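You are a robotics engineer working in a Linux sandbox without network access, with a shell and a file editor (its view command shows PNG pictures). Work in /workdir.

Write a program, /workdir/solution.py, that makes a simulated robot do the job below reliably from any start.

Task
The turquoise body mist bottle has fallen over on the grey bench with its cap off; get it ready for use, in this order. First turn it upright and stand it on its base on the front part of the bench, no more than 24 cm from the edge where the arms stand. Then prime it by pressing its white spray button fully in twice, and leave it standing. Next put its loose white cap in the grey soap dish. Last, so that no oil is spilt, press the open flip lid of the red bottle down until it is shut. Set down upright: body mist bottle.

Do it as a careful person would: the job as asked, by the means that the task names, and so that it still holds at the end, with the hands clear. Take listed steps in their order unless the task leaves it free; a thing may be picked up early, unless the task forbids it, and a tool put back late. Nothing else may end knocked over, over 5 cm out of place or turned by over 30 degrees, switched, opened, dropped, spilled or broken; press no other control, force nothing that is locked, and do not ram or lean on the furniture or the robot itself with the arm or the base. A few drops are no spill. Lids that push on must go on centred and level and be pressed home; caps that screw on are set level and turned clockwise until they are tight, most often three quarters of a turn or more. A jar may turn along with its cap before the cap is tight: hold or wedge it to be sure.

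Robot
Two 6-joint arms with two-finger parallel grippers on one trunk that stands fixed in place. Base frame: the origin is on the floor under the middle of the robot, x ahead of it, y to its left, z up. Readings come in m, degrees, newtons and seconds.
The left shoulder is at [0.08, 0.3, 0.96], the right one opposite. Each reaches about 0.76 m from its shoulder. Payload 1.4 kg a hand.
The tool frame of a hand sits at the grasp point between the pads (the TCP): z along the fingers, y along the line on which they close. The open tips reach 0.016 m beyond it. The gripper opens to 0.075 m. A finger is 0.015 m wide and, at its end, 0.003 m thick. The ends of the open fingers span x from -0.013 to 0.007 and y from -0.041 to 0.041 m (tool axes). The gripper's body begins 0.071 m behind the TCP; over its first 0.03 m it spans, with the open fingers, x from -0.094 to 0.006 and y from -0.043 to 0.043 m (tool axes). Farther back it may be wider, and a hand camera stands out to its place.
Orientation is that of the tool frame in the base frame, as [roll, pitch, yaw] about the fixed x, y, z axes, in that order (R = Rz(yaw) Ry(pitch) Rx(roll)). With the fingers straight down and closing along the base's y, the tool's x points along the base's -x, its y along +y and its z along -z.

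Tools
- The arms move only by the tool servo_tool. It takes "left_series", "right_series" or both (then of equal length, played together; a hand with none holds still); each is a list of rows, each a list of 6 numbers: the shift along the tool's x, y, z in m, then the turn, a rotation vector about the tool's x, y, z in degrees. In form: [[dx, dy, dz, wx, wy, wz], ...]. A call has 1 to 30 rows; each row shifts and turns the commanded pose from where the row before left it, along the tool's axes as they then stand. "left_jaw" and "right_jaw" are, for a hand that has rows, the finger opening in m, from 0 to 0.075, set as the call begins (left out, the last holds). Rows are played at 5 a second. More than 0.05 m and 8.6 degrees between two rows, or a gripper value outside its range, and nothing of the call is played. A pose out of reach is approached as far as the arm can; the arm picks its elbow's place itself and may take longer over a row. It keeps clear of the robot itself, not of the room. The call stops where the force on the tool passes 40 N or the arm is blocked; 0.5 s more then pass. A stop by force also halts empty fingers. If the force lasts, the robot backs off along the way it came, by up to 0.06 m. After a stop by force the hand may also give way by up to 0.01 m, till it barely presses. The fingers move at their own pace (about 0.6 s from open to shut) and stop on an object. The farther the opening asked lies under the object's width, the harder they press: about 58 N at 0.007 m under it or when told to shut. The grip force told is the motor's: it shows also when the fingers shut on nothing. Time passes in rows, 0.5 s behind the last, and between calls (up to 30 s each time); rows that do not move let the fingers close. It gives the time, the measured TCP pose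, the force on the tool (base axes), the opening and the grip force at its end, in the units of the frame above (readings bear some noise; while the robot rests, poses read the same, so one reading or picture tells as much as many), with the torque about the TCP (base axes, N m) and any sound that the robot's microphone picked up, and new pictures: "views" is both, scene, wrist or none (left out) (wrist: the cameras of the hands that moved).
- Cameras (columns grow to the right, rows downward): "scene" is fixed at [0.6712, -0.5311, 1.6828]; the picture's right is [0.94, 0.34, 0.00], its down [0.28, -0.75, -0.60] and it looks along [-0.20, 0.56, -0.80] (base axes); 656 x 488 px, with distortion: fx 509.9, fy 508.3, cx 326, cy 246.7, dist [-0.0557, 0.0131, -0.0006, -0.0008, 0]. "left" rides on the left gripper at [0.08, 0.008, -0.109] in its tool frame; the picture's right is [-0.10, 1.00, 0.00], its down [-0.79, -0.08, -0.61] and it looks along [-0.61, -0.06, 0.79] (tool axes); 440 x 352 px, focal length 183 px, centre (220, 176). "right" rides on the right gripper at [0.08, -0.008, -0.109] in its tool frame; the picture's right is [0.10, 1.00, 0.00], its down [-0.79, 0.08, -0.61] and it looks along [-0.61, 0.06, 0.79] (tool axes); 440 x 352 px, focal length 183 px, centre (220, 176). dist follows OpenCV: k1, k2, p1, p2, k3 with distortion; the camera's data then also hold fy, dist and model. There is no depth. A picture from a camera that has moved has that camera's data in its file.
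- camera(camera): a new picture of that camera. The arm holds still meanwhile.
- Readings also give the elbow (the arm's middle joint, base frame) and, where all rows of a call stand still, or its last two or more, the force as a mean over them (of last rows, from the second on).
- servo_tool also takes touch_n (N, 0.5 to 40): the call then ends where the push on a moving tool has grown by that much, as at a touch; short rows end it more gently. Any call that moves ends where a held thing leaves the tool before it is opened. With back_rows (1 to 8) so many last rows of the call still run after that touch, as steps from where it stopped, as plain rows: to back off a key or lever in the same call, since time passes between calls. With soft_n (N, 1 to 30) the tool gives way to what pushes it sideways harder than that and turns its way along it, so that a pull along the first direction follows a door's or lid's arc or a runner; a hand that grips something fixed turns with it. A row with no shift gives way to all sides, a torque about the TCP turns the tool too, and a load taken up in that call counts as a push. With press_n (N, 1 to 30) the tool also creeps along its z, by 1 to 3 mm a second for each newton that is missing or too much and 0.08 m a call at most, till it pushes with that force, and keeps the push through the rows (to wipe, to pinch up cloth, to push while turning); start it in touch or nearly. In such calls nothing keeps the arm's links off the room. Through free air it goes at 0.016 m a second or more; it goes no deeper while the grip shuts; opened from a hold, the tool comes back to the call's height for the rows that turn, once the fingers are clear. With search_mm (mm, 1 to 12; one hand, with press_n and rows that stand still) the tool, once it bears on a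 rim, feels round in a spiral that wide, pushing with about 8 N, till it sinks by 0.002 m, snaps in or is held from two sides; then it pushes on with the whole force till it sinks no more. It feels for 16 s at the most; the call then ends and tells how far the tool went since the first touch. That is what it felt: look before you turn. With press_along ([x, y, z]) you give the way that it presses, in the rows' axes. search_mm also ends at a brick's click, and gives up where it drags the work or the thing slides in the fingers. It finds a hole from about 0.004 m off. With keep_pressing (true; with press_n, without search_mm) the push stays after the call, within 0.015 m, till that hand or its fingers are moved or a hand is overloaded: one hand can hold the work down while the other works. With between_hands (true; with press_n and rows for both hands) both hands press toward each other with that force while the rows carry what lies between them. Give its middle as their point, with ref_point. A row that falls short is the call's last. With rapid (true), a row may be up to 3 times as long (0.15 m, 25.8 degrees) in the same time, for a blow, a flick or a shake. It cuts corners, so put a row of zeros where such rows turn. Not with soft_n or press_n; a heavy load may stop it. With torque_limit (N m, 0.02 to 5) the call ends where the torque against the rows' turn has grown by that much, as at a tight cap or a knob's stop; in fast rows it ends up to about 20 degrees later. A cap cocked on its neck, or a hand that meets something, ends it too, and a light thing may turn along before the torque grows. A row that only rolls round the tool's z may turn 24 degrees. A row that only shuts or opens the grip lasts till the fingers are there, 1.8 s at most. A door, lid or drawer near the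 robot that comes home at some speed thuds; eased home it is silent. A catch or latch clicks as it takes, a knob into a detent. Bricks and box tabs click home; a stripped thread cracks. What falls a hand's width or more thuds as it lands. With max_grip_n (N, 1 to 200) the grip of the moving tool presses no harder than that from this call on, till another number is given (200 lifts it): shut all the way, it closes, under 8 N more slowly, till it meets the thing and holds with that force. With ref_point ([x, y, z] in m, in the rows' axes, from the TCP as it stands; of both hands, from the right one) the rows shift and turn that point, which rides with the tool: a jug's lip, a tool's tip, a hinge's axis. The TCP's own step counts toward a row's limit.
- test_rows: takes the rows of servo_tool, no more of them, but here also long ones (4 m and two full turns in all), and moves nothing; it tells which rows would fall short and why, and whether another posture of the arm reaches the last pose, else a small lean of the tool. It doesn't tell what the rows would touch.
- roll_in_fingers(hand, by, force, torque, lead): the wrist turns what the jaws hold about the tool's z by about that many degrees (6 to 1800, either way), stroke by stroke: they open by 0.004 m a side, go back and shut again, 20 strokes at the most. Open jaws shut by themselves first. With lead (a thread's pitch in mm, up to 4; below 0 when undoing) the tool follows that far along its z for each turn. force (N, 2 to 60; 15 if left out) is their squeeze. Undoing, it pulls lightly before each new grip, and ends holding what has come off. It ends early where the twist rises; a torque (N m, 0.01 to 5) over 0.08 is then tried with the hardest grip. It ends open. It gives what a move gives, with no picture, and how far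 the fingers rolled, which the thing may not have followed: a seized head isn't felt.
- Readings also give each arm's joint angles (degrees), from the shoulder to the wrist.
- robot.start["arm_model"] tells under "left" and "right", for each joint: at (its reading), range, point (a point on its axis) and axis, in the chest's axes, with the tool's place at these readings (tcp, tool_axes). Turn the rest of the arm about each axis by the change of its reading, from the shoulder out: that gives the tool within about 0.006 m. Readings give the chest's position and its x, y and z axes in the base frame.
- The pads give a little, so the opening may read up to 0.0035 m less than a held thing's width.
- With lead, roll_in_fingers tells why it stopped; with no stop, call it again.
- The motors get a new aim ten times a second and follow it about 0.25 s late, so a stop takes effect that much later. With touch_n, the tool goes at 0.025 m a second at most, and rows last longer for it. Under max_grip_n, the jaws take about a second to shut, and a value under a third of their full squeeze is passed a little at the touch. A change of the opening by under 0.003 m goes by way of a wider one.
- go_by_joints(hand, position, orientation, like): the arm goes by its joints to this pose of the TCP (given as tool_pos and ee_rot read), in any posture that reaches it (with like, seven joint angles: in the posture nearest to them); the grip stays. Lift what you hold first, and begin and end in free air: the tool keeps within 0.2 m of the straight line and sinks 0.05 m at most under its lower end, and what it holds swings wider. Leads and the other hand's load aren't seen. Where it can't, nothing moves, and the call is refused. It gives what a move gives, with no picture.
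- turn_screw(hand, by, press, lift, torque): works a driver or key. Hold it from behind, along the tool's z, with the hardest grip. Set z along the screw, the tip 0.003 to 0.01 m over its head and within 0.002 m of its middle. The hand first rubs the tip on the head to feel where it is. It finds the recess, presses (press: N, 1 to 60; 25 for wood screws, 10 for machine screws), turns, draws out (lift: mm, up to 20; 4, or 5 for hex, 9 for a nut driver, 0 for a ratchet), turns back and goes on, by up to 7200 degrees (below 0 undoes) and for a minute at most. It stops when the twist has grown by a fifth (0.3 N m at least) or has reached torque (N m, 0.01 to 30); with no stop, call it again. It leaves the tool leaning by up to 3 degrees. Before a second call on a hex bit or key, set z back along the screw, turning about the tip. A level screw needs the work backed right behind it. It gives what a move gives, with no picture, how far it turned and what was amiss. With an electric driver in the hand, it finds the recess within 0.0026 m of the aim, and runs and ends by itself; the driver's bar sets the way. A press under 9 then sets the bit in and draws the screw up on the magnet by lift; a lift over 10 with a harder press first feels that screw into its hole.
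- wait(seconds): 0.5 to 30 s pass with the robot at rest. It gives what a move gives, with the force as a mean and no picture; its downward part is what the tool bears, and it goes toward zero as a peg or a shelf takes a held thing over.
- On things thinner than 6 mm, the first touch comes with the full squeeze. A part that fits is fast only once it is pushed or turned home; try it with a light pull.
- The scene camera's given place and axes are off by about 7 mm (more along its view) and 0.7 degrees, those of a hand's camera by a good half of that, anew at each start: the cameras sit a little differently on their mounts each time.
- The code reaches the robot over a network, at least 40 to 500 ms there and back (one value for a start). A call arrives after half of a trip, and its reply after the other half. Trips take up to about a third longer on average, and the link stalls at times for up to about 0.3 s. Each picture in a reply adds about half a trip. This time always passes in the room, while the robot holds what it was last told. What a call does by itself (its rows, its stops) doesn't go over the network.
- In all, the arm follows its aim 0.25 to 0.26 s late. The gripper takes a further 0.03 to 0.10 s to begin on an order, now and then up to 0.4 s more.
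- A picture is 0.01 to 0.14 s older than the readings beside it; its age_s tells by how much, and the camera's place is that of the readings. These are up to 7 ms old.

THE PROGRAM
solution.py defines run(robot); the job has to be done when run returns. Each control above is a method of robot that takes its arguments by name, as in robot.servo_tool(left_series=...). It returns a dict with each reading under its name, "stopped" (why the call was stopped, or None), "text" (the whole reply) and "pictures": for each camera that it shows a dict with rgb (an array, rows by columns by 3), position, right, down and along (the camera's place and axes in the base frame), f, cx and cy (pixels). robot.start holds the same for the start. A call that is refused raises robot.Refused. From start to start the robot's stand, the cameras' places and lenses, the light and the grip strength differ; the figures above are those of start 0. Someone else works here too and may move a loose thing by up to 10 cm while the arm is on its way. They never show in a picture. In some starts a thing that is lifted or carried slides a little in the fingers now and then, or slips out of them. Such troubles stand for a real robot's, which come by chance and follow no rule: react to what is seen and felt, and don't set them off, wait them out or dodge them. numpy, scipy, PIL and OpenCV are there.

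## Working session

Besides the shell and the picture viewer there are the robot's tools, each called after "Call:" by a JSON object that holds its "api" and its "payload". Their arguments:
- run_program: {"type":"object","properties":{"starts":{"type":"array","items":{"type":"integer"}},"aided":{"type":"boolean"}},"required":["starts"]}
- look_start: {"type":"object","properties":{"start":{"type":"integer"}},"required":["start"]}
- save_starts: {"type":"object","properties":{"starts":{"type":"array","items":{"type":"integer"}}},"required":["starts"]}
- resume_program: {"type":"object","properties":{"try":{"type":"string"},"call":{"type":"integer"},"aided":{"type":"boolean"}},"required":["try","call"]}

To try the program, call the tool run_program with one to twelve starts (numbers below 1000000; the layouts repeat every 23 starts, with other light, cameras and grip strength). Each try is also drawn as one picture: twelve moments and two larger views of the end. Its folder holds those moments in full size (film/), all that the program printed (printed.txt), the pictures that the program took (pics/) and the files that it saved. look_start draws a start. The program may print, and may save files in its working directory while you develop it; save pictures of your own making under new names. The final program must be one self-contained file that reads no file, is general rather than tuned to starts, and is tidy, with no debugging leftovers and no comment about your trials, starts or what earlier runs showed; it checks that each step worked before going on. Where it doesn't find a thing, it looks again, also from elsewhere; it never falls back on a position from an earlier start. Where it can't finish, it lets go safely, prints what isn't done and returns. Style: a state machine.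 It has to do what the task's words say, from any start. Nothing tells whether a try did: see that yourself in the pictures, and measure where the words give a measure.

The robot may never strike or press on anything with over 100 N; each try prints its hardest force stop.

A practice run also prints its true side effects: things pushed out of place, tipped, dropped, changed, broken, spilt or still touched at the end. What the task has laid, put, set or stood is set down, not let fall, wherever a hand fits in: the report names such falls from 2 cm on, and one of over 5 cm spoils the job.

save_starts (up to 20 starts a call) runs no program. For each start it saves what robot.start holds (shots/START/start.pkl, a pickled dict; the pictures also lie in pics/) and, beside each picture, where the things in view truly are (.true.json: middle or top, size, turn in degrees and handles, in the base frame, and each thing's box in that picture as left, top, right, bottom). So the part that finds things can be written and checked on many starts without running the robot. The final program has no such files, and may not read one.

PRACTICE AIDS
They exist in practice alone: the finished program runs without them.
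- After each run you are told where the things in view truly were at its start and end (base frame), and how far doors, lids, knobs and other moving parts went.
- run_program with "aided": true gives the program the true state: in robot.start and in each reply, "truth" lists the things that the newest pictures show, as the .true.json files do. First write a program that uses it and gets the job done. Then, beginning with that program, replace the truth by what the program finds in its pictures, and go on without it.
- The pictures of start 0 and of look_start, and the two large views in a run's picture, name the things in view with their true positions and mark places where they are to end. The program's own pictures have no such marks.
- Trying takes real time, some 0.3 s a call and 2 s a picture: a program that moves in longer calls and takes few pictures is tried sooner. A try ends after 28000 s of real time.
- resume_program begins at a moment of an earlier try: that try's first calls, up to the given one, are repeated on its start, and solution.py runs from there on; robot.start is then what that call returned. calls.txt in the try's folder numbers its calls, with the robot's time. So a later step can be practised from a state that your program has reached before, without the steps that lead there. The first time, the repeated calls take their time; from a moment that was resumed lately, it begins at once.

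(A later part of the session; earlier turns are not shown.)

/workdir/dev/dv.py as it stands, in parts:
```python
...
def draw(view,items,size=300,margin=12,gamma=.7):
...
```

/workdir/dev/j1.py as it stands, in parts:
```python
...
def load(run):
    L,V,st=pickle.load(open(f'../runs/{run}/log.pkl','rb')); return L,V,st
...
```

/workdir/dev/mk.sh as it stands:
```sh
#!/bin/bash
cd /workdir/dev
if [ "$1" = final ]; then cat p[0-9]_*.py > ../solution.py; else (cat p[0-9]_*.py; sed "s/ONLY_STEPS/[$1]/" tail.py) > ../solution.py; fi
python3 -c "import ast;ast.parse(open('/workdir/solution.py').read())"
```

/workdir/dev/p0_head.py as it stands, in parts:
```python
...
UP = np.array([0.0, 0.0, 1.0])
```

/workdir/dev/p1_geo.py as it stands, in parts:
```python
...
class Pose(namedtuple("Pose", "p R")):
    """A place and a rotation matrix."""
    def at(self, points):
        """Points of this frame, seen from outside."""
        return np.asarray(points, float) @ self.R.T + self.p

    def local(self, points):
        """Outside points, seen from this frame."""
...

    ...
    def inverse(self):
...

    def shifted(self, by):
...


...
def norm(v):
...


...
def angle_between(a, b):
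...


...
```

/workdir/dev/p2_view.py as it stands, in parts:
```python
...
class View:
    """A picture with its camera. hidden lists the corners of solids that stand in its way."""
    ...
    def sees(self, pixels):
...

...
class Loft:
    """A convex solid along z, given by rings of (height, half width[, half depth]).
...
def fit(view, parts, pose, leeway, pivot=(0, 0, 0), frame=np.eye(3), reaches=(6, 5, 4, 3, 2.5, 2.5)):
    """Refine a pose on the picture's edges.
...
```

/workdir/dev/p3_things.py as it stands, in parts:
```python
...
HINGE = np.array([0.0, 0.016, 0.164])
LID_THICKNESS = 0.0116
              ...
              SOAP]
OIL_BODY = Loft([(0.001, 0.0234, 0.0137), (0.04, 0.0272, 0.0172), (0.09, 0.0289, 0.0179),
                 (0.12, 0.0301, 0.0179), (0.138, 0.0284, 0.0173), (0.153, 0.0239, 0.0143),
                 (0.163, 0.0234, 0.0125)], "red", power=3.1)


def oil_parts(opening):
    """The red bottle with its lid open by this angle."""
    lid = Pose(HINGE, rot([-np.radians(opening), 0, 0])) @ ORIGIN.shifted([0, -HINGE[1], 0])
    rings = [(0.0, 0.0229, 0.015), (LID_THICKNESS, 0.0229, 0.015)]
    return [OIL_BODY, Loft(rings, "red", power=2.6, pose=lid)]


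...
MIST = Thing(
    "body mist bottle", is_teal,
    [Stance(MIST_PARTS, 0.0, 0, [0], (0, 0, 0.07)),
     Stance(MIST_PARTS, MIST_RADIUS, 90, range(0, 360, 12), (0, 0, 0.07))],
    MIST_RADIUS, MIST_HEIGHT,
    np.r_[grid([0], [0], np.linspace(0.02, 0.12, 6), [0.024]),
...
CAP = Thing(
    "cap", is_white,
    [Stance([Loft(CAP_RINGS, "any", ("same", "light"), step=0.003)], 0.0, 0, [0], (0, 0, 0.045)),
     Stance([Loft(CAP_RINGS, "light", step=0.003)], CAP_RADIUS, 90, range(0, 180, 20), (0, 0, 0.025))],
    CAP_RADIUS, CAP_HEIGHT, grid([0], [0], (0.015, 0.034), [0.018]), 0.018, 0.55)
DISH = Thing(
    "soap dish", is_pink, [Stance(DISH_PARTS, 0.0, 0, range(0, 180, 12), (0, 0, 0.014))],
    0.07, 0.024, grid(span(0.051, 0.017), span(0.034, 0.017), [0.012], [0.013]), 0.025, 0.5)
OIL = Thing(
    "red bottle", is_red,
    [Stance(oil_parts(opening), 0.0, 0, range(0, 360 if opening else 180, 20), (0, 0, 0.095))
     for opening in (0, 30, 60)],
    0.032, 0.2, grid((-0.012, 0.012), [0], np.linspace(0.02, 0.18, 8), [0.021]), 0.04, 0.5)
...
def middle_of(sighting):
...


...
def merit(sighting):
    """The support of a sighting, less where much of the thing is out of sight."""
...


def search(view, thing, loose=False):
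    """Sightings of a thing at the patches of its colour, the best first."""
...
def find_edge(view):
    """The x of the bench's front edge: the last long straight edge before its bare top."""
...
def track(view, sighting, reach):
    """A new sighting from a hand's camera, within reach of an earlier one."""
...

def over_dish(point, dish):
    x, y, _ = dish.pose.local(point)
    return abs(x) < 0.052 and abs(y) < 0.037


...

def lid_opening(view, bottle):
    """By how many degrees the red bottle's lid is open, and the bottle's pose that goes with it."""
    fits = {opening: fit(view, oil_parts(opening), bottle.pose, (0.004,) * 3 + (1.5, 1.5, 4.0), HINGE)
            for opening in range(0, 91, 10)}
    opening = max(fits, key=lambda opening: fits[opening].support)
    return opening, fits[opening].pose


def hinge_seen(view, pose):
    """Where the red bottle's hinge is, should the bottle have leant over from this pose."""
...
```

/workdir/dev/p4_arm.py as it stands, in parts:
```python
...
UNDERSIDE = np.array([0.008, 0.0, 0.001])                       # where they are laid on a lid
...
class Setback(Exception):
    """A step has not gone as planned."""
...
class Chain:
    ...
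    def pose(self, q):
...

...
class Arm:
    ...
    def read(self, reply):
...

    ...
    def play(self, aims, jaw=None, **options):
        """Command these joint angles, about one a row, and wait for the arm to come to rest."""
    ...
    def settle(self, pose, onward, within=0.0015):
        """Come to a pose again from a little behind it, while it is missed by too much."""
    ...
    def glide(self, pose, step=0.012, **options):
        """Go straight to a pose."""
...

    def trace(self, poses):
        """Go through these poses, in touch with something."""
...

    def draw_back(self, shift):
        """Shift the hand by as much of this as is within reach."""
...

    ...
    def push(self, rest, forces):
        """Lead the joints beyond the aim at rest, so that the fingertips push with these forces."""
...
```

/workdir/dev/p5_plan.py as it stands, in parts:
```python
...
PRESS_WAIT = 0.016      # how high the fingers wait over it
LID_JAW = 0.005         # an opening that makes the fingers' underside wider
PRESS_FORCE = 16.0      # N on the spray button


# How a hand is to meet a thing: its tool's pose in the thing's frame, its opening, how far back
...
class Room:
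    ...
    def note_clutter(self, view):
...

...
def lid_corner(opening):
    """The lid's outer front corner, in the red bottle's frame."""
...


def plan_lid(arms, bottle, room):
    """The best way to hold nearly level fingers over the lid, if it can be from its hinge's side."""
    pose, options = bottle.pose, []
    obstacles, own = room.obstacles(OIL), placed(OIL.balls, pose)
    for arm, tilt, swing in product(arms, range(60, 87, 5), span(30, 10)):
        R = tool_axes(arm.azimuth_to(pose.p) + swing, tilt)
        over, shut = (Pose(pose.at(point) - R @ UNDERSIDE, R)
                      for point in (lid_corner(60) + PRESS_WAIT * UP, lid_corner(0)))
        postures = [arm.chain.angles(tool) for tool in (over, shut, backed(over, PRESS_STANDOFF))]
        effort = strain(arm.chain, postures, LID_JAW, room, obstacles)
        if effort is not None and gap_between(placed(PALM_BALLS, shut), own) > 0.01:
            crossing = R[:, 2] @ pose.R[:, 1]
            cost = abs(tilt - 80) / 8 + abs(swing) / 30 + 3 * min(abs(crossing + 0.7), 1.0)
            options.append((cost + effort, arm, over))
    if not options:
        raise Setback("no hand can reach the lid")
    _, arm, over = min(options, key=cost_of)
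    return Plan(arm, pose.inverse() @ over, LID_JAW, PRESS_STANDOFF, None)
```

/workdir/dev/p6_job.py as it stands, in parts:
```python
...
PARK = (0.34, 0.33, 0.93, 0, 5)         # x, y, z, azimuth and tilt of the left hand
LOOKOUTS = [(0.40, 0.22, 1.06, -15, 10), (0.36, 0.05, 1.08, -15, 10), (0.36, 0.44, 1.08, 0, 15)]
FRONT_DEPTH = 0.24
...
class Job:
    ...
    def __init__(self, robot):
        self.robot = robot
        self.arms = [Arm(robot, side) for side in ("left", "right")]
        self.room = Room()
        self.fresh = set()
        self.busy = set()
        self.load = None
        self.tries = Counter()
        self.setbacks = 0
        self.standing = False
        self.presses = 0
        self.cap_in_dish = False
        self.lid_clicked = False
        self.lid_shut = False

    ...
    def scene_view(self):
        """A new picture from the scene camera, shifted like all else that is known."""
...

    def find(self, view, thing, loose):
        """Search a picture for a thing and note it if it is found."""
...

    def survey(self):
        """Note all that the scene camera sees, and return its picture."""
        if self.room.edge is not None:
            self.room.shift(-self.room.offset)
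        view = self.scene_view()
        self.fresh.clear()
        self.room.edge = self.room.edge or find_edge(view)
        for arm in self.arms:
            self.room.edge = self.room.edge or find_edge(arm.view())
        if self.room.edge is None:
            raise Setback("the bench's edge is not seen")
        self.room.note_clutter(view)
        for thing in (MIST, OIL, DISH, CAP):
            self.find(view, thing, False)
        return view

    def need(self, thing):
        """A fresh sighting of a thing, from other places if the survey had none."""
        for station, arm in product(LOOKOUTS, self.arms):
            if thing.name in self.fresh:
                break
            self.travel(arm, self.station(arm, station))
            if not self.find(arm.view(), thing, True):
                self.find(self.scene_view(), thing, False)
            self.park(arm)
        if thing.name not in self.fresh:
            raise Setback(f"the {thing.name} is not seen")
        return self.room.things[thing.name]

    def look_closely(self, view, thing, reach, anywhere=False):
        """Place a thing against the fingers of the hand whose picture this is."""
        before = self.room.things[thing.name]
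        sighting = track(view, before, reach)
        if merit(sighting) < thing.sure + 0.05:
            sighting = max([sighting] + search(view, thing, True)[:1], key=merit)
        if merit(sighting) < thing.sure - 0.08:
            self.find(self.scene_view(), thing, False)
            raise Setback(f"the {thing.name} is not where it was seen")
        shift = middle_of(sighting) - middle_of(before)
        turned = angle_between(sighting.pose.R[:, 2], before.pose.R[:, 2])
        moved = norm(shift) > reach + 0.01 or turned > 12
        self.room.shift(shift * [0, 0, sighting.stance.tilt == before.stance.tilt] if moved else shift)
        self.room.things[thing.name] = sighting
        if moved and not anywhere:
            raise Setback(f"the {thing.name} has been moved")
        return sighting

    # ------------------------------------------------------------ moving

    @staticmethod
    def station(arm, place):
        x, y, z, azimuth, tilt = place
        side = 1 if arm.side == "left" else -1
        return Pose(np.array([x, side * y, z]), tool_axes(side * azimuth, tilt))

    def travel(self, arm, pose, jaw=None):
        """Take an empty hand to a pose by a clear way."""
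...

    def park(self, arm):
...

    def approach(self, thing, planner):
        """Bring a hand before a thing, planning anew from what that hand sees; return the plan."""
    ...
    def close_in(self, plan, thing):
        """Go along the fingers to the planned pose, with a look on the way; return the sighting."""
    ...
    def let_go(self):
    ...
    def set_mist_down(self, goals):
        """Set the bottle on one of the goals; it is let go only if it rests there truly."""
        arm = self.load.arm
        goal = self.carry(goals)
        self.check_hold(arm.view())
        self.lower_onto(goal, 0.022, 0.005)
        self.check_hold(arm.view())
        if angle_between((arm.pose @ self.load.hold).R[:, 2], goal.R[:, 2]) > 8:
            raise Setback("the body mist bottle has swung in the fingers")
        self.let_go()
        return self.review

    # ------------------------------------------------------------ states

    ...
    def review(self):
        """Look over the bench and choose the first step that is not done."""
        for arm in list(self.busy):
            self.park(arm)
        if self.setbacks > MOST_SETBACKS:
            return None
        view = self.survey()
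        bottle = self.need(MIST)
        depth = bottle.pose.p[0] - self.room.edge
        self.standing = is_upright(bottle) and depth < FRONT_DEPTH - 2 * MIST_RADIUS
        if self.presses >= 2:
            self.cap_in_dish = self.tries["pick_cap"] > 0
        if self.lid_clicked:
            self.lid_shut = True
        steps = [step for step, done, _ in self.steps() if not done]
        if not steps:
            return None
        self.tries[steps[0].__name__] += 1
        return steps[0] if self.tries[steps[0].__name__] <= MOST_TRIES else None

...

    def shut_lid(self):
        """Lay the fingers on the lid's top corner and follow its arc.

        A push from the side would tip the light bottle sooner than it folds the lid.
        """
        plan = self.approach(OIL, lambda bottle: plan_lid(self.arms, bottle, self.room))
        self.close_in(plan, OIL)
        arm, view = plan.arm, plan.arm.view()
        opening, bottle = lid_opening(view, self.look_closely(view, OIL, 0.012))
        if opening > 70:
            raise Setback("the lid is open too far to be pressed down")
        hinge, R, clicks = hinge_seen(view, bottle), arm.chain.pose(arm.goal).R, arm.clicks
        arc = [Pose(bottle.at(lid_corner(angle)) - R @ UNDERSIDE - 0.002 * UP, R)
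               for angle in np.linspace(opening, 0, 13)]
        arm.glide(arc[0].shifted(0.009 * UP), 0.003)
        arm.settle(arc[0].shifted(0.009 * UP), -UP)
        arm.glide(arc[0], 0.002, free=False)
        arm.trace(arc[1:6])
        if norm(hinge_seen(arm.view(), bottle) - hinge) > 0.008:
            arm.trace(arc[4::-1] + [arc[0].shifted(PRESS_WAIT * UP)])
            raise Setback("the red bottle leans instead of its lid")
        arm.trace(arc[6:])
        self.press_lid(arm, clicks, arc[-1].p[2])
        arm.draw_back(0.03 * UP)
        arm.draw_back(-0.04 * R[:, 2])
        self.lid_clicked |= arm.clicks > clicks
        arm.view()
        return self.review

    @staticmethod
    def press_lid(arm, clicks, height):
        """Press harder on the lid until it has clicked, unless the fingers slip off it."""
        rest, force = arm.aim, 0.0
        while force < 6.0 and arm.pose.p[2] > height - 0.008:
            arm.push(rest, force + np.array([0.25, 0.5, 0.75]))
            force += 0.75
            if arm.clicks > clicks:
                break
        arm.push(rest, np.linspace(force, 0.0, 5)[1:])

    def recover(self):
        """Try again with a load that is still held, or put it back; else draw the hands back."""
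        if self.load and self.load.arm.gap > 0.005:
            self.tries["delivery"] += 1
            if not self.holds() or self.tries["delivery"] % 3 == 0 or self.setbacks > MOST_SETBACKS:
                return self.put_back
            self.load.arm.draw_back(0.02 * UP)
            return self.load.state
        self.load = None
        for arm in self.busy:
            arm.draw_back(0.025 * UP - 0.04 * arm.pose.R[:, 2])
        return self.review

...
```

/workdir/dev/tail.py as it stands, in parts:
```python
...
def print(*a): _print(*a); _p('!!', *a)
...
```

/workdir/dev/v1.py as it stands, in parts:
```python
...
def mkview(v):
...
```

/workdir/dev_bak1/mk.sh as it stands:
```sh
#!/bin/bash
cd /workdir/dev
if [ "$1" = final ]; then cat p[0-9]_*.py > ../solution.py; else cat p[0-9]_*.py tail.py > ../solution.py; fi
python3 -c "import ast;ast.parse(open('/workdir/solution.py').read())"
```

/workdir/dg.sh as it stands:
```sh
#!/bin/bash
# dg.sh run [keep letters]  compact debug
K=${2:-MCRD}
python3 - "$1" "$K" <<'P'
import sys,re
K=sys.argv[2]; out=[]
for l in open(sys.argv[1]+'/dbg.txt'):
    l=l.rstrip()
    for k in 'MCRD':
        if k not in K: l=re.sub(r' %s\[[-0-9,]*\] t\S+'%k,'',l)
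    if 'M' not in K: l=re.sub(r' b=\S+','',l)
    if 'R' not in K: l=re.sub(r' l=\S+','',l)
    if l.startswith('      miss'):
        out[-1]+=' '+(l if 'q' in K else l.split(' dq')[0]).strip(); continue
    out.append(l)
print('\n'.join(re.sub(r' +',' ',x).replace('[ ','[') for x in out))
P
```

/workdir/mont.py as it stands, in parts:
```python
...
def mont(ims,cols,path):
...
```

```bash
cd /workdir/dev; python3 - <<'E'
def sub(f,a,b,n=1):
    s=open(f).read(); assert s.count(a)>=1,(f,a); open(f,'w').write(s.replace(a,b) if n==0 else s.replace(a,b,n))
s=open('p3_things.py').read()
a=s.index('def over_dish'); b=s.index('def lid_opening')
s=s[:a]+'''def is_in_dish(cap, dish):
    """Whether the cap is within the dish's rim, where one on the bench cannot be."""
    x, y, _ = dish.pose.local(middle_of(cap))
    return bool(abs(x) < 0.066 and abs(y) < 0.049)


'''+s[b:]
open('p3_things.py','w').write(s)
f='p6_job.py'
sub(f,'LOOKOUTS = [(0.40, 0.22, 1.06, -15, 10), (0.36, 0.05, 1.08, -15, 10), (0.36, 0.44, 1.08, 0, 15)]','LOOKOUTS = [PARK, (0.40, 0.14, 1.08, -25, 30), (0.40, 0.42, 1.08, -5, 30)]')
sub(f,'''        self.cap_in_dish = False
        self.lid_clicked = False
''','''        self.cap_released = False
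        self.cap_in_dish = False
''')
s=open(f).read()
a=s.index('    def survey(self)'); b=s.index('    # ------------------------------------------------------------ moving')
s=s[:a]+'''    def survey(self):
        """Note all that the scene camera sees."""
        if self.room.edge is not None:
            self.room.shift(-self.room.offset)
        view = self.scene_view()
        self.fresh.clear()
        self.room.edge = self.room.edge or find_edge(view)
        for arm in self.arms:
            self.room.edge = self.room.edge or find_edge(arm.view())
        if self.room.edge is None:
            raise Setback("the bench's edge is not seen")
        self.room.note_clutter(view)
        for thing in (MIST, OIL, DISH, CAP):
            self.find(view, thing, False)

    def look_round(self, *things):
        """Look from other places until one picture shows these things; tell whether one did."""
        for station, arm in product(LOOKOUTS, self.arms):
            self.travel(arm, self.station(arm, station))
            found = any(all([self.find(view(), thing, loose) for thing in things])
                        for view, loose in ((cache(arm.view), True), (cache(self.scene_view), False)))
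            self.park(arm)
            if found:
                return True
        return False

    def need(self, thing):
        """A fresh sighting of a thing, from other places if the survey had none."""
        if thing.name not in self.fresh and not self.look_round(thing):
            raise Setback(f"the {thing.name} is not seen")
        return self.room.things[thing.name]

    def look_closely(self, view, thing, reach, anywhere=False):
        """Place a thing against the fingers of the hand whose picture this is."""
        before = self.room.things[thing.name]
        sighting = track(view, before, reach)
        if merit(sighting) < thing.sure + 0.05:
            sighting = max([sighting] + search(view, thing, True)[:1], key=merit)
        shift = middle_of(sighting) - middle_of(before)
        expected = not anywhere and norm(shift) < 0.007
        if merit(sighting) < thing.sure - (0.18 if expected else 0.08):
            self.find(self.scene_view(), thing, False)
            raise Setback(f"the {thing.name} is not where it was seen")
        turned = angle_between(sighting.pose.R[:, 2], before.pose.R[:, 2])
        moved = norm(shift) > reach + 0.01 or turned > 12
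        self.room.shift(shift * [0, 0, sighting.stance.tilt == before.stance.tilt] if moved else shift)
        self.room.things[thing.name] = sighting
        if moved and not anywhere:
            raise Setback(f"the {thing.name} has been moved")
        return sighting

'''+s[b:]
s=s.replace('''            found = any(all([self.find(view(), thing, loose) for thing in things])
                        for view, loose in ((cache(arm.view), True), (cache(self.scene_view), False)))
''','''            found = self.find_all(arm.view(), things, True)
            found = found or self.find_all(self.scene_view(), things, False)
''').replace('''    def survey(self):''','''    def find_all(self, view, things, loose):
        return all([self.find(view, thing, loose) for thing in things])

    def survey(self):''').replace('''        for thing in (MIST, OIL, DISH, CAP):
            self.find(view, thing, False)
''','''        self.find_all(view, (MIST, OIL, DISH, CAP), False)
''')
open(f,'w').write(s)
sub(f,'''        view = self.survey()
''','''        self.survey()
''')
sub(f,'''        if self.presses >= 2:
            self.cap_in_dish = self.tries["pick_cap"] > 0
        if self.lid_clicked:
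            self.lid_shut = True
''','''        if self.cap_released:
            seen = CAP.name in self.fresh or self.look_round(DISH, CAP)
            self.cap_in_dish = not seen or is_in_dish(self.room.things[CAP.name], self.room.things[DISH.name])
''')
sub(f,'''        self.let_go()
        return self.review

    def shut_lid''','''        self.cap_released = True
        self.let_go()
        return self.review

    def shut_lid''')
s=open(f).read()
a=s.index('    def shut_lid(self)'); b=s.index('    def recover(self)')
s=s[:a]+'''    def shut_lid(self):
        """Lay the fingers on the lid's top corner and follow its arc.

        A push from the side would tip the light bottle sooner than it folds the lid.
        """
        plan = self.approach(OIL, lambda bottle: plan_lid(self.arms, bottle, self.room))
        self.close_in(plan, OIL)
        arm, view = plan.arm, plan.arm.view()
        opening, bottle = lid_opening(view, self.look_closely(view, OIL, 0.012).pose)
        if opening > 70:
            raise Setback("the lid is open too far to be pressed down")
        hinge, R, clicks = hinge_seen(view, bottle), arm.chain.pose(arm.goal).R, arm.clicks
        arc = [Pose(bottle.at(point) - R @ UNDERSIDE - 0.002 * UP, R) for point in lid_path(opening)]
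        arm.glide(arc[0].shifted(0.011 * UP), 0.003)
        arm.settle(arc[0].shifted(0.011 * UP), -UP)
        arm.glide(arc[0], 0.002, free=False)
        arm.trace(arc[1:6])
        if norm(hinge_seen(arm.view(), bottle) - hinge) > 0.01:
            arm.trace(arc[4::-1] + [arc[0].shifted(PRESS_WAIT * UP)])
            raise Setback("the red bottle leans instead of its lid")
        arm.trace(arc[6:])
        home = self.press_lid(arm, clicks, arc[-1].p[2])
        arm.draw_back(0.025 * UP)
        arm.draw_back(-0.04 * R[:, 2])
        self.lid_shut = home and lid_opening(arm.view(), bottle)[0] <= 10
        return self.review

    @staticmethod
    def press_lid(arm, clicks, height):
        """Press on the lid until it has clicked or bears the whole force; tell whether it did."""
        rest, force, home = arm.aim, 0.0, False
        while not home and arm.pose.p[2] > height - 0.008:
            arm.push(rest, force + np.array([0.25, 0.5, 0.75]))
            force += 0.75
            home = arm.clicks > clicks or force >= LID_FORCE
        arm.push(rest, np.linspace(force, 0.0, 5)[1:])
        return home

'''+s[b:]
open(f,'w').write(s)
sub(f,'''        if self.load and self.load.arm.gap > 0.005:
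''','''        if self.load:
            self.load.arm.play([self.load.arm.aim] * 5)
        if self.load and self.load.arm.gap > 0.005:
''')
sub('p5_plan.py','''PRESS_FORCE = 16.0      # N on the spray button
''','''PRESS_FORCE = 16.0      # N on the spray button
LID_FORCE = 6.0         # N on the lid, at the most
''')
sub('p5_plan.py','''def plan_lid(''','''def lid_path(opening):
    """The way of the fingers on the lid. Nearly shut, its hinge is not seen: its middle is pressed."""
    if opening > 10:
        return [lid_corner(angle) for angle in np.linspace(opening, 0, 13)]
    return np.linspace([0, 0, lid_corner(opening)[2]], [0, 0, lid_corner(0)[2]], 13)


def plan_lid(''')
sub('p3_things.py','''def lid_opening(view, bottle):
    """By how many degrees the red bottle's lid is open, and the bottle's pose that goes with it."""
    fits = {opening: fit(view, oil_parts(opening), bottle.pose, (0.004,) * 3 + (1.5, 1.5, 4.0), HINGE)''','''def lid_opening(view, pose):
    """By how many degrees the red bottle's lid is open, and the bottle's pose that goes with it."""
    fits = {opening: fit(view, oil_parts(opening), pose, (0.004,) * 3 + (1.5, 1.5, 4.0), HINGE)''')
E
cat > t2.py <<'E'
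from v1 import *
ims=[]
for run,n0,n in (('013_start0',46,58),('013_start1',10,22)):
    L,V,st,P=pickle.load(open(f'../runs/{run}/log.pkl','rb'))
    v=[v for v in V if v['n']==n0 and v['tag']=='track'][0]
    def tool(k):
        r=[l[4] for l in L if l[0]<k and l[2]=='servo_tool'][-1]
        return Pose(np.array(r['left_tool_pos']),Rotation.from_euler('xyz',r['left_ee_rot'],degrees=True).as_matrix())
    mount=tool(n0).inverse()@Pose(*v['frame'])
    w=View(P[n]['left'],tool(n)@mount); w.free=v['free']; pose=Pose(*v['pose'])
    print({o:round(fit(w, oil_parts(o), pose, (0.004,) * 3 + (1.5, 1.5, 4.0), HINGE).support,2) for o in range(0,91,10)})
    o,p=lid_opening(w,pose); ims.append(draw(w,[(oil_parts(o),p)],size=400,margin=25))
    w=mkview(v); print({o:round(fit(w, oil_parts(o), pose, (0.004,) * 3 + (1.5, 1.5, 4.0), HINGE).support,2) for o in range(0,91,10)})
mont(ims,2,'../tmp/a.png')
E
python3 t2.py
```

```text
{0: 0.34, 10: 0.24, 20: 0.19, 30: 0.15, 40: 0.14, 50: 0.15, 60: 0.14, 70: 0.14, 80: 0.14, 90: 0.14}
{0: 0.23, 10: 0.24, 20: 0.23, 30: 0.24, 40: 0.27, 50: 0.34, 60: 0.52, 70: 0.41, 80: 0.23, 90: 0.24}
{0: 0.56, 10: 0.29, 20: 0.25, 30: 0.19, 40: 0.17, 50: 0.17, 60: 0.17, 70: 0.17, 80: 0.16, 90: 0.16}
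{0: 0.29, 10: 0.31, 20: 0.31, 30: 0.31, 40: 0.32, 50: 0.37, 60: 0.6, 70: 0.43, 80: 0.33, 90: 0.31}
```

View /workdir/tmp/a.png

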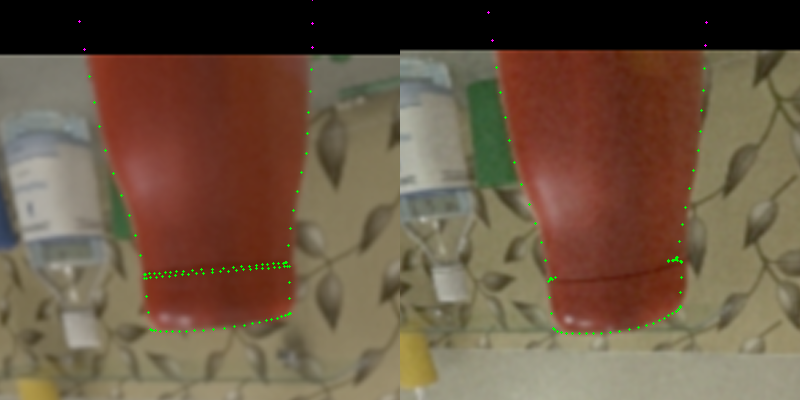

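```bash
cd /workdir/dev; python3 - <<'E'
def sub(f,a,b,n=1):
    s=open(f).read(); assert s.count(a)>=1,(f,a); open(f,'w').write(s.replace(a,b) if n==0 else s.replace(a,b,n))
f='p3_things.py'
sub(f,'''OIL_BODY = Loft([(0.001, 0.0234, 0.0137), (0.04, 0.0272, 0.0172), (0.09, 0.0289, 0.0179),
                 (0.12, 0.0301, 0.0179), (0.138, 0.0284, 0.0173), (0.153, 0.0239, 0.0143),
                 (0.163, 0.0234, 0.0125)], "red", power=3.1)
''','''OIL_RINGS = [(0.001, 0.0234, 0.0137), (0.04, 0.0272, 0.0172), (0.09, 0.0289, 0.0179),
             (0.12, 0.0301, 0.0179), (0.138, 0.0284, 0.0173), (0.153, 0.0239, 0.0143),
             (0.163, 0.0234, 0.0125)]
OIL_BODY = Loft(OIL_RINGS, "red", power=3.1)
''')
sub(f,'''    """The red bottle with its lid open by this angle."""
''','''    """The red bottle with its lid open by this angle."""
    if not opening:
        return [Loft(OIL_RINGS + [(HINGE[2] + LID_THICKNESS, 0.0229, 0.0145)], "red", power=3.0)]
''')
E
python3 t2.py; ./mk.sh
```

```text
{0: 0.62, 10: 0.24, 20: 0.19, 30: 0.15, 40: 0.14, 50: 0.15, 60: 0.14, 70: 0.14, 80: 0.14, 90: 0.14}
{0: 0.25, 10: 0.24, 20: 0.23, 30: 0.24, 40: 0.27, 50: 0.34, 60: 0.52, 70: 0.41, 80: 0.23, 90: 0.24}
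{0: 0.65, 10: 0.29, 20: 0.25, 30: 0.19, 40: 0.17, 50: 0.17, 60: 0.17, 70: 0.17, 80: 0.16, 90: 0.16}
{0: 0.26, 10: 0.31, 20: 0.31, 30: 0.31, 40: 0.32, 50: 0.37, 60: 0.6, 70: 0.43, 80: 0.33, 90: 0.31}
```

Call:
{"api": "run_program", "payload": {"starts": [0,1,2], "aided": true}}

```text
start 0: the program ran to its end; ended at 217 s after 97 calls; force stops 0; side effects: none; picture: runs/014_start0/film.png
truly, at the start (base frame, m): body mist bottle middle [0.549, 0.18, 0.872], turned -90.0 degrees; bench front top [0.598, -0.05, 0.85], turned -180.0 degrees; body mist spray button middle [0.456, 0.18, 0.872], slid to -0.0 (shut 0.0, open 0.005); spray cap middle [0.57, -0.16, 0.874], turned -180.0 degrees; soap dish middle [0.67, -0.25, 0.862], turned -180.0 degrees; hair oil flip lid middle [0.67, -0.047, 1.031], turned to 60.0 degrees (shut 0.0, open 150.0); soap sliver middle [0.67, -0.25, 0.863], turned -174.0 degrees; hair oil bottle middle [0.67, -0.06, 0.932], turned 0.0 degrees; top bench drawer middle [0.727, 0.452, 0.729], slid to -0.0 (shut 0.0, open 0.475); rolled towel middle [0.619, -0.385, 0.513], turned -87.0 degrees
truly, at the end (base frame, m): body mist bottle middle [0.557, 0.332, 0.931], turned -7.0 degrees; bench front top [0.598, -0.05, 0.85], turned -180.0 degrees; body mist spray button middle [0.557, 0.332, 1.024], slid to -0.0 (shut 0.0, open 0.005); spray cap middle [0.684, -0.253, 0.889], turned 168.0 degrees; soap dish middle [0.67, -0.25, 0.862], turned -180.0 degrees; hair oil flip lid middle [0.67, -0.06, 1.02], turned to -0.0 degrees (shut 0.0, open 150.0); soap sliver middle [0.67, -0.25, 0.863], turned -174.0 degrees; hair oil bottle middle [0.67, -0.06, 0.932], turned 0.0 degrees
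truly, parts that move: body mist spray button slides from 0 (shut) to 5 (open) mm: -0 at the start, -0 to 5 on the way, -0 at the end; hair oil flip lid turns from 0 (shut) to 150 (open) degrees: 60 at the start, -0 to 60 on the way, -0 at the end; top bench drawer slides from 0 (shut) to 475 (open) mm: -0 at the start, -0 to -0 on the way, -0 at the end; second bench drawer slides from 0 (shut) to 475 (open) mm: 0 at the start, 0 to 0 on the way, 0 at the end; conditioner pump slides from 0 (shut) to 14 (open) mm: -0 at the start, -0 to -0 on the way, -0 at the end; left bench cupboard door turns from 0 (shut) to 108 (open) degrees: 0 at the start, 0 to 0 on the way, 0 at the end
The job is done.

start 1: the program ran to its end; ended at 321 s after 143 calls; force stops 0; side effects: none; picture: runs/014_start1/film.png
truly, at the start (base frame, m): body mist bottle middle [0.599, 0.23, 0.872], turned -90.0 degrees; bench front top [0.648, 0.0, 0.85], turned -180.0 degrees; body mist spray button middle [0.506, 0.23, 0.872], slid to -0.0 (shut 0.0, open 0.005); spray cap middle [0.62, -0.11, 0.874], turned -180.0 degrees; soap dish middle [0.72, -0.2, 0.862], turned -180.0 degrees; hair oil flip lid middle [0.72, 0.003, 1.031], turned to 60.0 degrees (shut 0.0, open 150.0); soap sliver middle [0.72, -0.2, 0.863], turned -174.0 degrees; hair oil bottle middle [0.72, -0.01, 0.932], turned 0.0 degrees
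truly, at the end (base frame, m): body mist bottle middle [0.608, 0.359, 0.931], turned 150.0 degrees; bench front top [0.648, 0.0, 0.85], turned -180.0 degrees; body mist spray button middle [0.608, 0.359, 1.024], slid to -0.0 (shut 0.0, open 0.005); spray cap middle [0.729, -0.206, 0.889], turned 167.0 degrees; soap dish middle [0.72, -0.2, 0.862], turned -180.0 degrees; hair oil flip lid middle [0.72, -0.01, 1.02], turned to -0.0 degrees (shut 0.0, open 150.0); soap sliver middle [0.723, -0.199, 0.863], turned -174.0 degrees
truly, parts that move: body mist spray button slides from 0 (shut) to 5 (open) mm: -0 at the start, -0 to 5 on the way, -0 at the end; hair oil flip lid turns from 0 (shut) to 150 (open) degrees: 60 at the start, -0 to 60 on the way, -0 at the end; top bench drawer slides from 0 (shut) to 475 (open) mm: -0 at the start, -0 to -0 on the way, -0 at the end; second bench drawer slides from 0 (shut) to 475 (open) mm: 0 at the start, 0 to 0 on the way, 0 at the end; conditioner pump slides from 0 (shut) to 14 (open) mm: -0 at the start, -0 to -0 on the way, -0 at the end; left bench cupboard door turns from 0 (shut) to 108 (open) degrees: 0 at the start, 0 to 0 on the way, 0 at the end
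prime: the left arm was stopped: stopped in row 4 (left hand): the arm was blocked (hand on something outside); the commanded pose is now the measured one
prime: the left arm was stopped: stopped in row 4 (left hand): the arm was blocked (hand on something outside); the commanded pose is now the measured one
The job is done.

start 2: the program ran to its end; ended at 166 s after 64 calls; force stops 0; side effects: none; picture: runs/014_start2/film.png
truly, at the start (base frame, m): body mist bottle middle [0.549, 0.23, 0.872], turned -90.0 degrees; bench front top [0.598, 0.0, 0.85], turned -180.0 degrees; body mist spray button middle [0.456, 0.23, 0.872], slid to -0.0 (shut 0.0, open 0.005); spray cap middle [0.57, -0.11, 0.874], turned -180.0 degrees; soap dish middle [0.67, -0.2, 0.862], turned -180.0 degrees; hair oil flip lid middle [0.67, 0.003, 1.031], turned to 60.0 degrees (shut 0.0, open 150.0); soap sliver middle [0.67, -0.2, 0.863], turned -174.0 degrees; hair oil bottle middle [0.67, -0.01, 0.932], turned 0.0 degrees; top bench drawer middle [0.727, 0.502, 0.729], slid to -0.0 (shut 0.0, open 0.475)
truly, at the end (base frame, m): body mist bottle middle [0.558, 0.271, 0.931], turned 11.0 degrees; bench front top [0.598, 0.0, 0.85], turned -180.0 degrees; body mist spray button middle [0.558, 0.271, 1.024], slid to -0.0 (shut 0.0, open 0.005); spray cap middle [0.57, -0.11, 0.874], turned -180.0 degrees; soap dish middle [0.67, -0.2, 0.862], turned -180.0 degrees; hair oil flip lid middle [0.67, 0.003, 1.031], turned to 60.0 degrees (shut 0.0, open 150.0); soap sliver middle [0.67, -0.2, 0.863], turned -174.0 degrees
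truly, parts that move: body mist spray button slides from 0 (shut) to 5 (open) mm: -0 at the start, -0 to -0 on the way, -0 at the end; hair oil flip lid turns from 0 (shut) to 150 (open) degrees: 60 at the start, 60 to 60 on the way, 60 at the end; top bench drawer slides from 0 (shut) to 475 (open) mm: -0 at the start, -0 to -0 on the way, -0 at the end; second bench drawer slides from 0 (shut) to 475 (open) mm: 0 at the start, 0 to 0 on the way, 0 at the end
prime: the left arm cannot reach that far
prime: the left arm cannot reach that far
prime: the left arm cannot reach that far
prime: the left arm cannot reach that far
prime: the left arm cannot reach that far
prime: the left arm cannot reach that far
prime: the left arm cannot reach that far
Not done: priming it; putting its cap in the soap dish; shutting the red bottle's lid.
```

```bash
cd /workdir; ./dg.sh runs/014_start2 Mq | cut -c1-230 | sed -n 1,62p
```

```text
 1 t3 begin/glide l n11 [340.1 329.8 930.1] g75.1 | M[549,230,872] t90 b=-0.0 miss [0.1 -0.2 0.1] dq [0.12 0.09 -0.12 0.12 0.1 -0.08] bias [-0.06 -0.05 0.07 -0.06 -0.06 0.05]
 2 t6 begin/glide r n11 [339. -329.4 930.5] g75.1 | M[549,230,872] t90 b=-0.0 miss [-1. 0.6 0.5] dq [-0.08 -0.03 -0.06 0.32 -0.27 0.12] bias [0.04 0.02 0.03 -0.17 0. -0.07]
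 search body mist bottle st1 sup0.79 seen1.00 p[637. 203. 869.] tilt90.5 az179 err[6.6 -26.4 -4.1]
 search red bottle st2 sup0.75 seen1.00 p[673. -28. 847.] tilt0.9 az-0 err[2.5 -18.7 -4. ]
 search soap dish st0 sup0.63 seen1.00 p[672. -216. 848.] tilt0.3 az1 err[1.5 -16. -1.7]
 search cap st0 sup0.73 seen1.00 p[574. -129. 848.] tilt0.2 az-0 err[3.9 -18.6 -1.4]
 4 t13 pick_mist/take/approach/travel l n22 [509.5 203.7 943.1] g75.1 | M[549,230,872] t90 b=-0.0 miss [-0.4 -0.4 0.5] dq [0.08 -0. -0.16 0.3 0.15 0.41] bias [-0.06 -0.05 0.16 -0.23 -0.06 0.05]
 track body mist bottle st1 sup0.82 seen0.92 p[634. 229. 875.] tilt91.3 az179 err[4.1 0.6 1.1]
 6 t17 pick_mist/take/close_in/glide l n7 [508.8 231.8 940.7] g75.1 | M[549,230,872] t90 b=-0.0 miss [-0.3 0.1 -1.6] dq [-0.08 -0.01 0.39 -0.4 -0.18 0.02] bias [-0.02 -0.04 -0.06 -0.01 0.05 0.04]
 7 t19 pick_mist/take/close_in/glide l n10 [534.2 231. 905.7] g75.1 | M[549,230,872] t90 b=-0.0 miss [-0.9 -0. -1.1] dq [0.04 0.17 -0.15 0.4 0.09 0.23] bias [-0.04 -0.13 0.02 -0.23 -0.01 -0.09]
 track body mist bottle st1 sup0.69 seen0.90 p[633. 229. 875.] tilt91.2 az179 err[2.8 1.1 1.4]
 9 t22 pick_mist/take/close_in/glide l n9 [558. 232.1 876.7] g75.1 | M[549,230,872] t90 b=-0.0 miss [0.2 1.1 2.2] dq [-0.22 -0.37 0.2 -0.15 -0.28 -0.04] bias [0.08 0.07 -0.09 -0.14 -0.01 -0.09]
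 10 t24 pick_mist/take/grip l n6 [558.5 232. 876. ] g44.0 | M[549,231,872] t90 b=-0.0
 11 t27 pick_mist/take/glide l n8 [551. 233.2 888.3] g44.0 | M[542,232,884] t88 b=-0.0 miss [-7.5 1.2 -12.7] dq [-0. 0.76 0.89 0.56 -0.07 -0.33] bias [0.08 -0.61 -0.88 -0.65 -0.01 -0.09]
 12 t30 pick_mist/take/settle l n12 [559.2 231.2 900.7] g44.0 | M[550,231,896] t90 b=-0.0 miss [0.7 -0.8 -0.3] dq [0.07 0.26 -0.38 0.22 -0.03 -0.02] bias [0.04 -0.76 -0.67 -0.77 0.01 -0.08]
 13 t37 stand_mist/set_mist_down/carry l n30 [551.6 265. 966.8] g44.0 | M[553,262,974] t8 b=-0.0
 14 t39 stand_mist/set_mist_down/carry l n8 [555.4 275.6 965.9] g44.0 | M[558,273,973] t2 b=-0.0 miss [2.2 2.5 0.8] dq [0.04 -0.47 -0.39 -0.46 1.8 -0.02] bias [0.02 -0.5 -0.46 -0.51 -0.98 -0.08]
 held body mist bottle st1 sup0.59 seen0.71 p[557. 277. 891.] tilt3.4 az-96 err[-1.5 -0.3 -1.3]
 slid [-1.6 -0.2 -1.5] swung 1.3
 16 t42 stand_mist/set_mist_down/lower_onto/glide l n7 [554.9 273.7 951.9] g44.0 | M[557,271,959] t1 b=-0.0 miss [1.8 1.1 -0.5] dq [0.03 0.01 -0.29 -0.36 0.69 0.02] bias [0.01 -0.51 -0.3 -0.31 -1.36 -0.08]
 17 t43 stand_mist/set_mist_down/lower_onto/lower/glide l n5 [555.4 273.3 948.3] g44.0 | M[558,271,956] t1 b=-0.0 miss [0.5 -0.4 1.4] dq [0.09 -0.08 -0.31 0.25 0.21 0.05] bias [0.01 -0.51 -0.3 -0.31 -1.36 -0.08]
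 18 t45 stand_mist/set_mist_down/lower_onto/lower/glide l n5 [555.5 273.8 942.7] g44.0 | M[557,271,950] t1 b=-0.0 miss [0.6 0.1 0.8] dq [0.02 -0.09 -0.09 -0.1 0.12 0.06] bias [0.01 -0.51 -0.3 -0.31 -1.36 -0.08]
 19 t47 stand_mist/set_mist_down/lower_onto/lower/glide l n5 [555.4 274.5 937.3] g44.0 | M[558,272,944] t1 b=-0.0 miss [0.5 0.8 0.4] dq [-0.06 0.01 -0.17 0.04 0.11 -0.06] bias [0.01 -0.51 -0.3 -0.31 -1.36 -0.08]
 20 t48 stand_mist/set_mist_down/lower_onto/lower/glide l n5 [555.8 274.2 932.2] g44.0 | M[558,272,939] t1 b=-0.0 miss [0.9 0.5 0.3] dq [-0.01 -0.06 -0.01 -0.32 0.13 0.13] bias [0.01 -0.51 -0.3 -0.31 -1.36 -0.08]
 21 t50 stand_mist/set_mist_down/lower_onto/lower/glide l n5 [555.1 273.3 928.6] g44.0 | M[557,272,936] t1 b=-0.0 miss [0.2 -0.4 1.7] dq [0.07 -0.44 0.34 -0.47 0.14 0.21] bias [0.01 -0.51 -0.3 -0.31 -1.36 -0.08]
 22 t52 stand_mist/set_mist_down/lower_onto/lower/glide l n5 [555.5 274.1 924. ] g44.0 | M[558,272,931] t0 b=-0.0 miss [0.6 0.4 2.1] dq [-0.02 -0.44 0.33 -0.66 0.05 0.08] bias [0.01 -0.51 -0.3 -0.31 -1.36 -0.08]
 23 t53 stand_mist/set_mist_down/lower_onto/lower/glide l n5 [556. 273.9 923.6] g44.0 | M[558,272,931] t0 b=-0.0 miss [1.1 0.2 6.7] dq [0. -0.72 -0.19 -0.07 -0.07 -0.32] bias [0.01 -0.51 -0.3 -0.31 -1.36 -0.08]
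 held body mist bottle st1 sup0.65 seen0.71 p[559. 273. 849.] tilt2.0 az-132 err[-1.1 -0.6 -1.1]
 slid [-0.1 0.2 -0.9] swung 0.5
 25 t57 stand_mist/set_mist_down/let_go/grip l n6 [556.1 273.4 924. ] g74.8 | M[558,271,931] t0 b=-0.0
 26 t60 stand_mist/set_mist_down/let_go/draw_back l n13 [540.2 317.5 971.6] g74.8 | M[558,271,931] t0 b=-0.0 miss [1.9 -1.3 2.7] dq [0.09 0.06 0.01 -0.58 -1.13 0.31] bias [-0.04 -0.51 -0.3 0. -1.16 -0.25]
 27 t67 review/park/travel l n30 [375.7 288.6 949.3] g74.8 | M[558,271,931] t0 b=-0.0
 28 t71 review/park/travel l n17 [342.5 326.9 933.8] g74.8 | M[558,271,931] t0 b=-0.0 miss [2.5 -3.1 3.8] dq [0.05 -0.42 -0.47 0.09 -1.1 -0.14] bias [-0.07 -0.27 -0.05 -0.05 -0.56 -0.17]
 search body mist bottle st0 sup0.75 seen1.00 p[564. 245. 846.] tilt0.8 az-0 err[5.8 -27.2 -4.3]
 search red bottle st2 sup0.75 seen1.00 p[673. -28. 847.] tilt0.9 az-0 err[2.4 -19. -3.8]
 search soap dish st0 sup0.64 seen1.00 p[672. -216. 848.] tilt0.4 az0 err[1.6 -15.9 -1.9]
 search cap st0 sup0.73 seen1.00 p[574. -129. 848.] tilt0.2 az-0 err[3.9 -18.6 -1.4]
 30 t77 prime/approach/travel l n21 [526. 247.7 1112.3] g0.0 | M[558,271,931] t0 b=-0.0 miss [0.3 -0.2 3.7] dq [-0.05 1.06 -2.77 1.5 -0.24 -0.05] bias [-0.04 -0.86 1.48 -0.87 -0.43 -0.14]
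 track body mist bottle st0 sup0.65 seen0.81 p[558. 274. 848.] tilt2.4 az0 err[3.2 1.4 -2.3]
!! prime: the left arm cannot reach that far
 32 t79 recover/draw_back l n5 [523. 248. 1120.2] g0.0 | M[558,271,931] t0 b=-0.0 miss [-0.1 -0. 0.7] dq [-0.26 -1.17 2.13 -1.35 -0.8 -0.13] bias [-0.04 -0.21 0.3 -0.13 -0.41 -0.14]
 33 t84 review/park/travel l n23 [338.9 329.8 930. ] g0.0 | M[558,271,931] t0 b=-0.0 miss [-1.1 -0.2 0. ] dq [-0.14 -0.4 0.43 -0.2 -0.35 -0.33] bias [0.03 0.01 0.07 -0.02 -0.21 0.04]
 search body mist bottle st0 sup0.74 seen1.00 p[564. 245. 846.] tilt0.8 az-0 err[5.8 -27.2 -4.5]
 search red bottle st2 sup0.75 seen1.00 p[673. -28. 847.] tilt0.9 az-0 err[2.4 -18.8 -3.9]
 search soap dish st0 sup0.64 seen1.00 p[672. -216. 848.] tilt0.3 az0 err[1.6 -15.9 -1.9]
 search cap st0 sup0.73 seen1.00 p[574. -129. 848.] tilt0.2 az-0 err[3.9 -18.6 -1.4]
 35 t91 prime/approach/travel l n22 [525.7 248.8 1106. ] g0.0 | M[558,271,931] t0 b=-0.0 miss [0. 0.8 -2.5] dq [-0.17 0.58 -0.58 0.6 -0.19 0.01] bias [0.12 -0.31 0.38 -0.35 -0.11 0.03]
 track body mist bottle st0 sup0.65 seen0.85 p[559. 273. 848.] tilt2.0 az0 err[3.5 1.2 -1.6]
!! prime: the left arm cannot reach that far
 37 t93 recover/draw_back l n5 [524.1 248.8 1110.3] g0.0 | M[558,271,931] t0 b=-0.0 miss [1.2 -0.3 -3. ] dq [-0.04 -1.51 3.64 -2.43 -0.17 0.05] bias [0.12 0.52 -1.62 0.99 -0.11 0.03]
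 38 t98 review/park/travel l n22 [344.1 329.2 934.4] g0.0 | M[558,271,931] t0 b=-0.0 miss [4.1 -0.8 4.4] dq [0. 0.35 -1.45 0.75 -0.45 -0.19] bias [0.12 0.2 -0.31 0.32 -0.11 0.21]
 search body mist bottle st0 sup0.74 seen1.00 p[564. 245. 846.] tilt0.8 az-0 err[5.8 -27.2 -4.3]
 search red bottle st2 sup0.75 seen1.00 p[673. -28. 846.] tilt0.9 az-0 err[2.4 -18.8 -4. ]
 search soap dish st0 sup0.63 seen1.00 p[672. -216. 848.] tilt0.3 az1 err[1.5 -16. -1.7]
 search cap st0 sup0.73 seen1.00 p[574. -128. 848.] tilt0.2 az-0 err[3.9 -18.5 -1.4]
 40 t104 prime/approach/travel l n21 [525.7 247.7 1109.1] g0.0 | M[558,271,931] t0 b=-0.0 miss [0. -0.3 0.4] dq [-0.03 0.98 -1.95 1.27 -0.17 0.04] bias [0.14 -0.33 0.76 -0.38 -0.02 0.18]
 track body mist bottle st0 sup0.63 seen0.83 p[558. 273. 848.] tilt2.4 az0 err[3.4 0.6 -2.5]
!! prime: the left arm cannot reach that far
 42 t106 recover/draw_back l n5 [523.4 247.3 1115.6] g0.0 | M[558,271,931] t0 b=-0.0 miss [0.5 -0.7 -0.7] dq [0. -0.72 1.62 -1.1 -0.19 0.16] bias [0.14 0.06 -0.13 0.22 -0.02 0.18]
 43 t112 review/park/travel l n23 [339.7 329.2 930.5] g0.0 | M[558,271,931] t0 b=-0.0 miss [-0.3 -0.8 0.5] dq [-0.06 -0.16 0.06 0.04 -0.43 -0.26] bias [0.17 0.15 -0.16 0.2 -0.02 0.32]
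 search body mist bottle st0 sup0.74 seen1.00 p[564. 245. 846.] tilt0.8 az-0 err[5.8 -27.1 -4.5]
 search red bottle st2 sup0.75 seen1.00 p[673. -28. 847.] tilt0.9 az-0 err[2.5 -18.9 -3.9]
```

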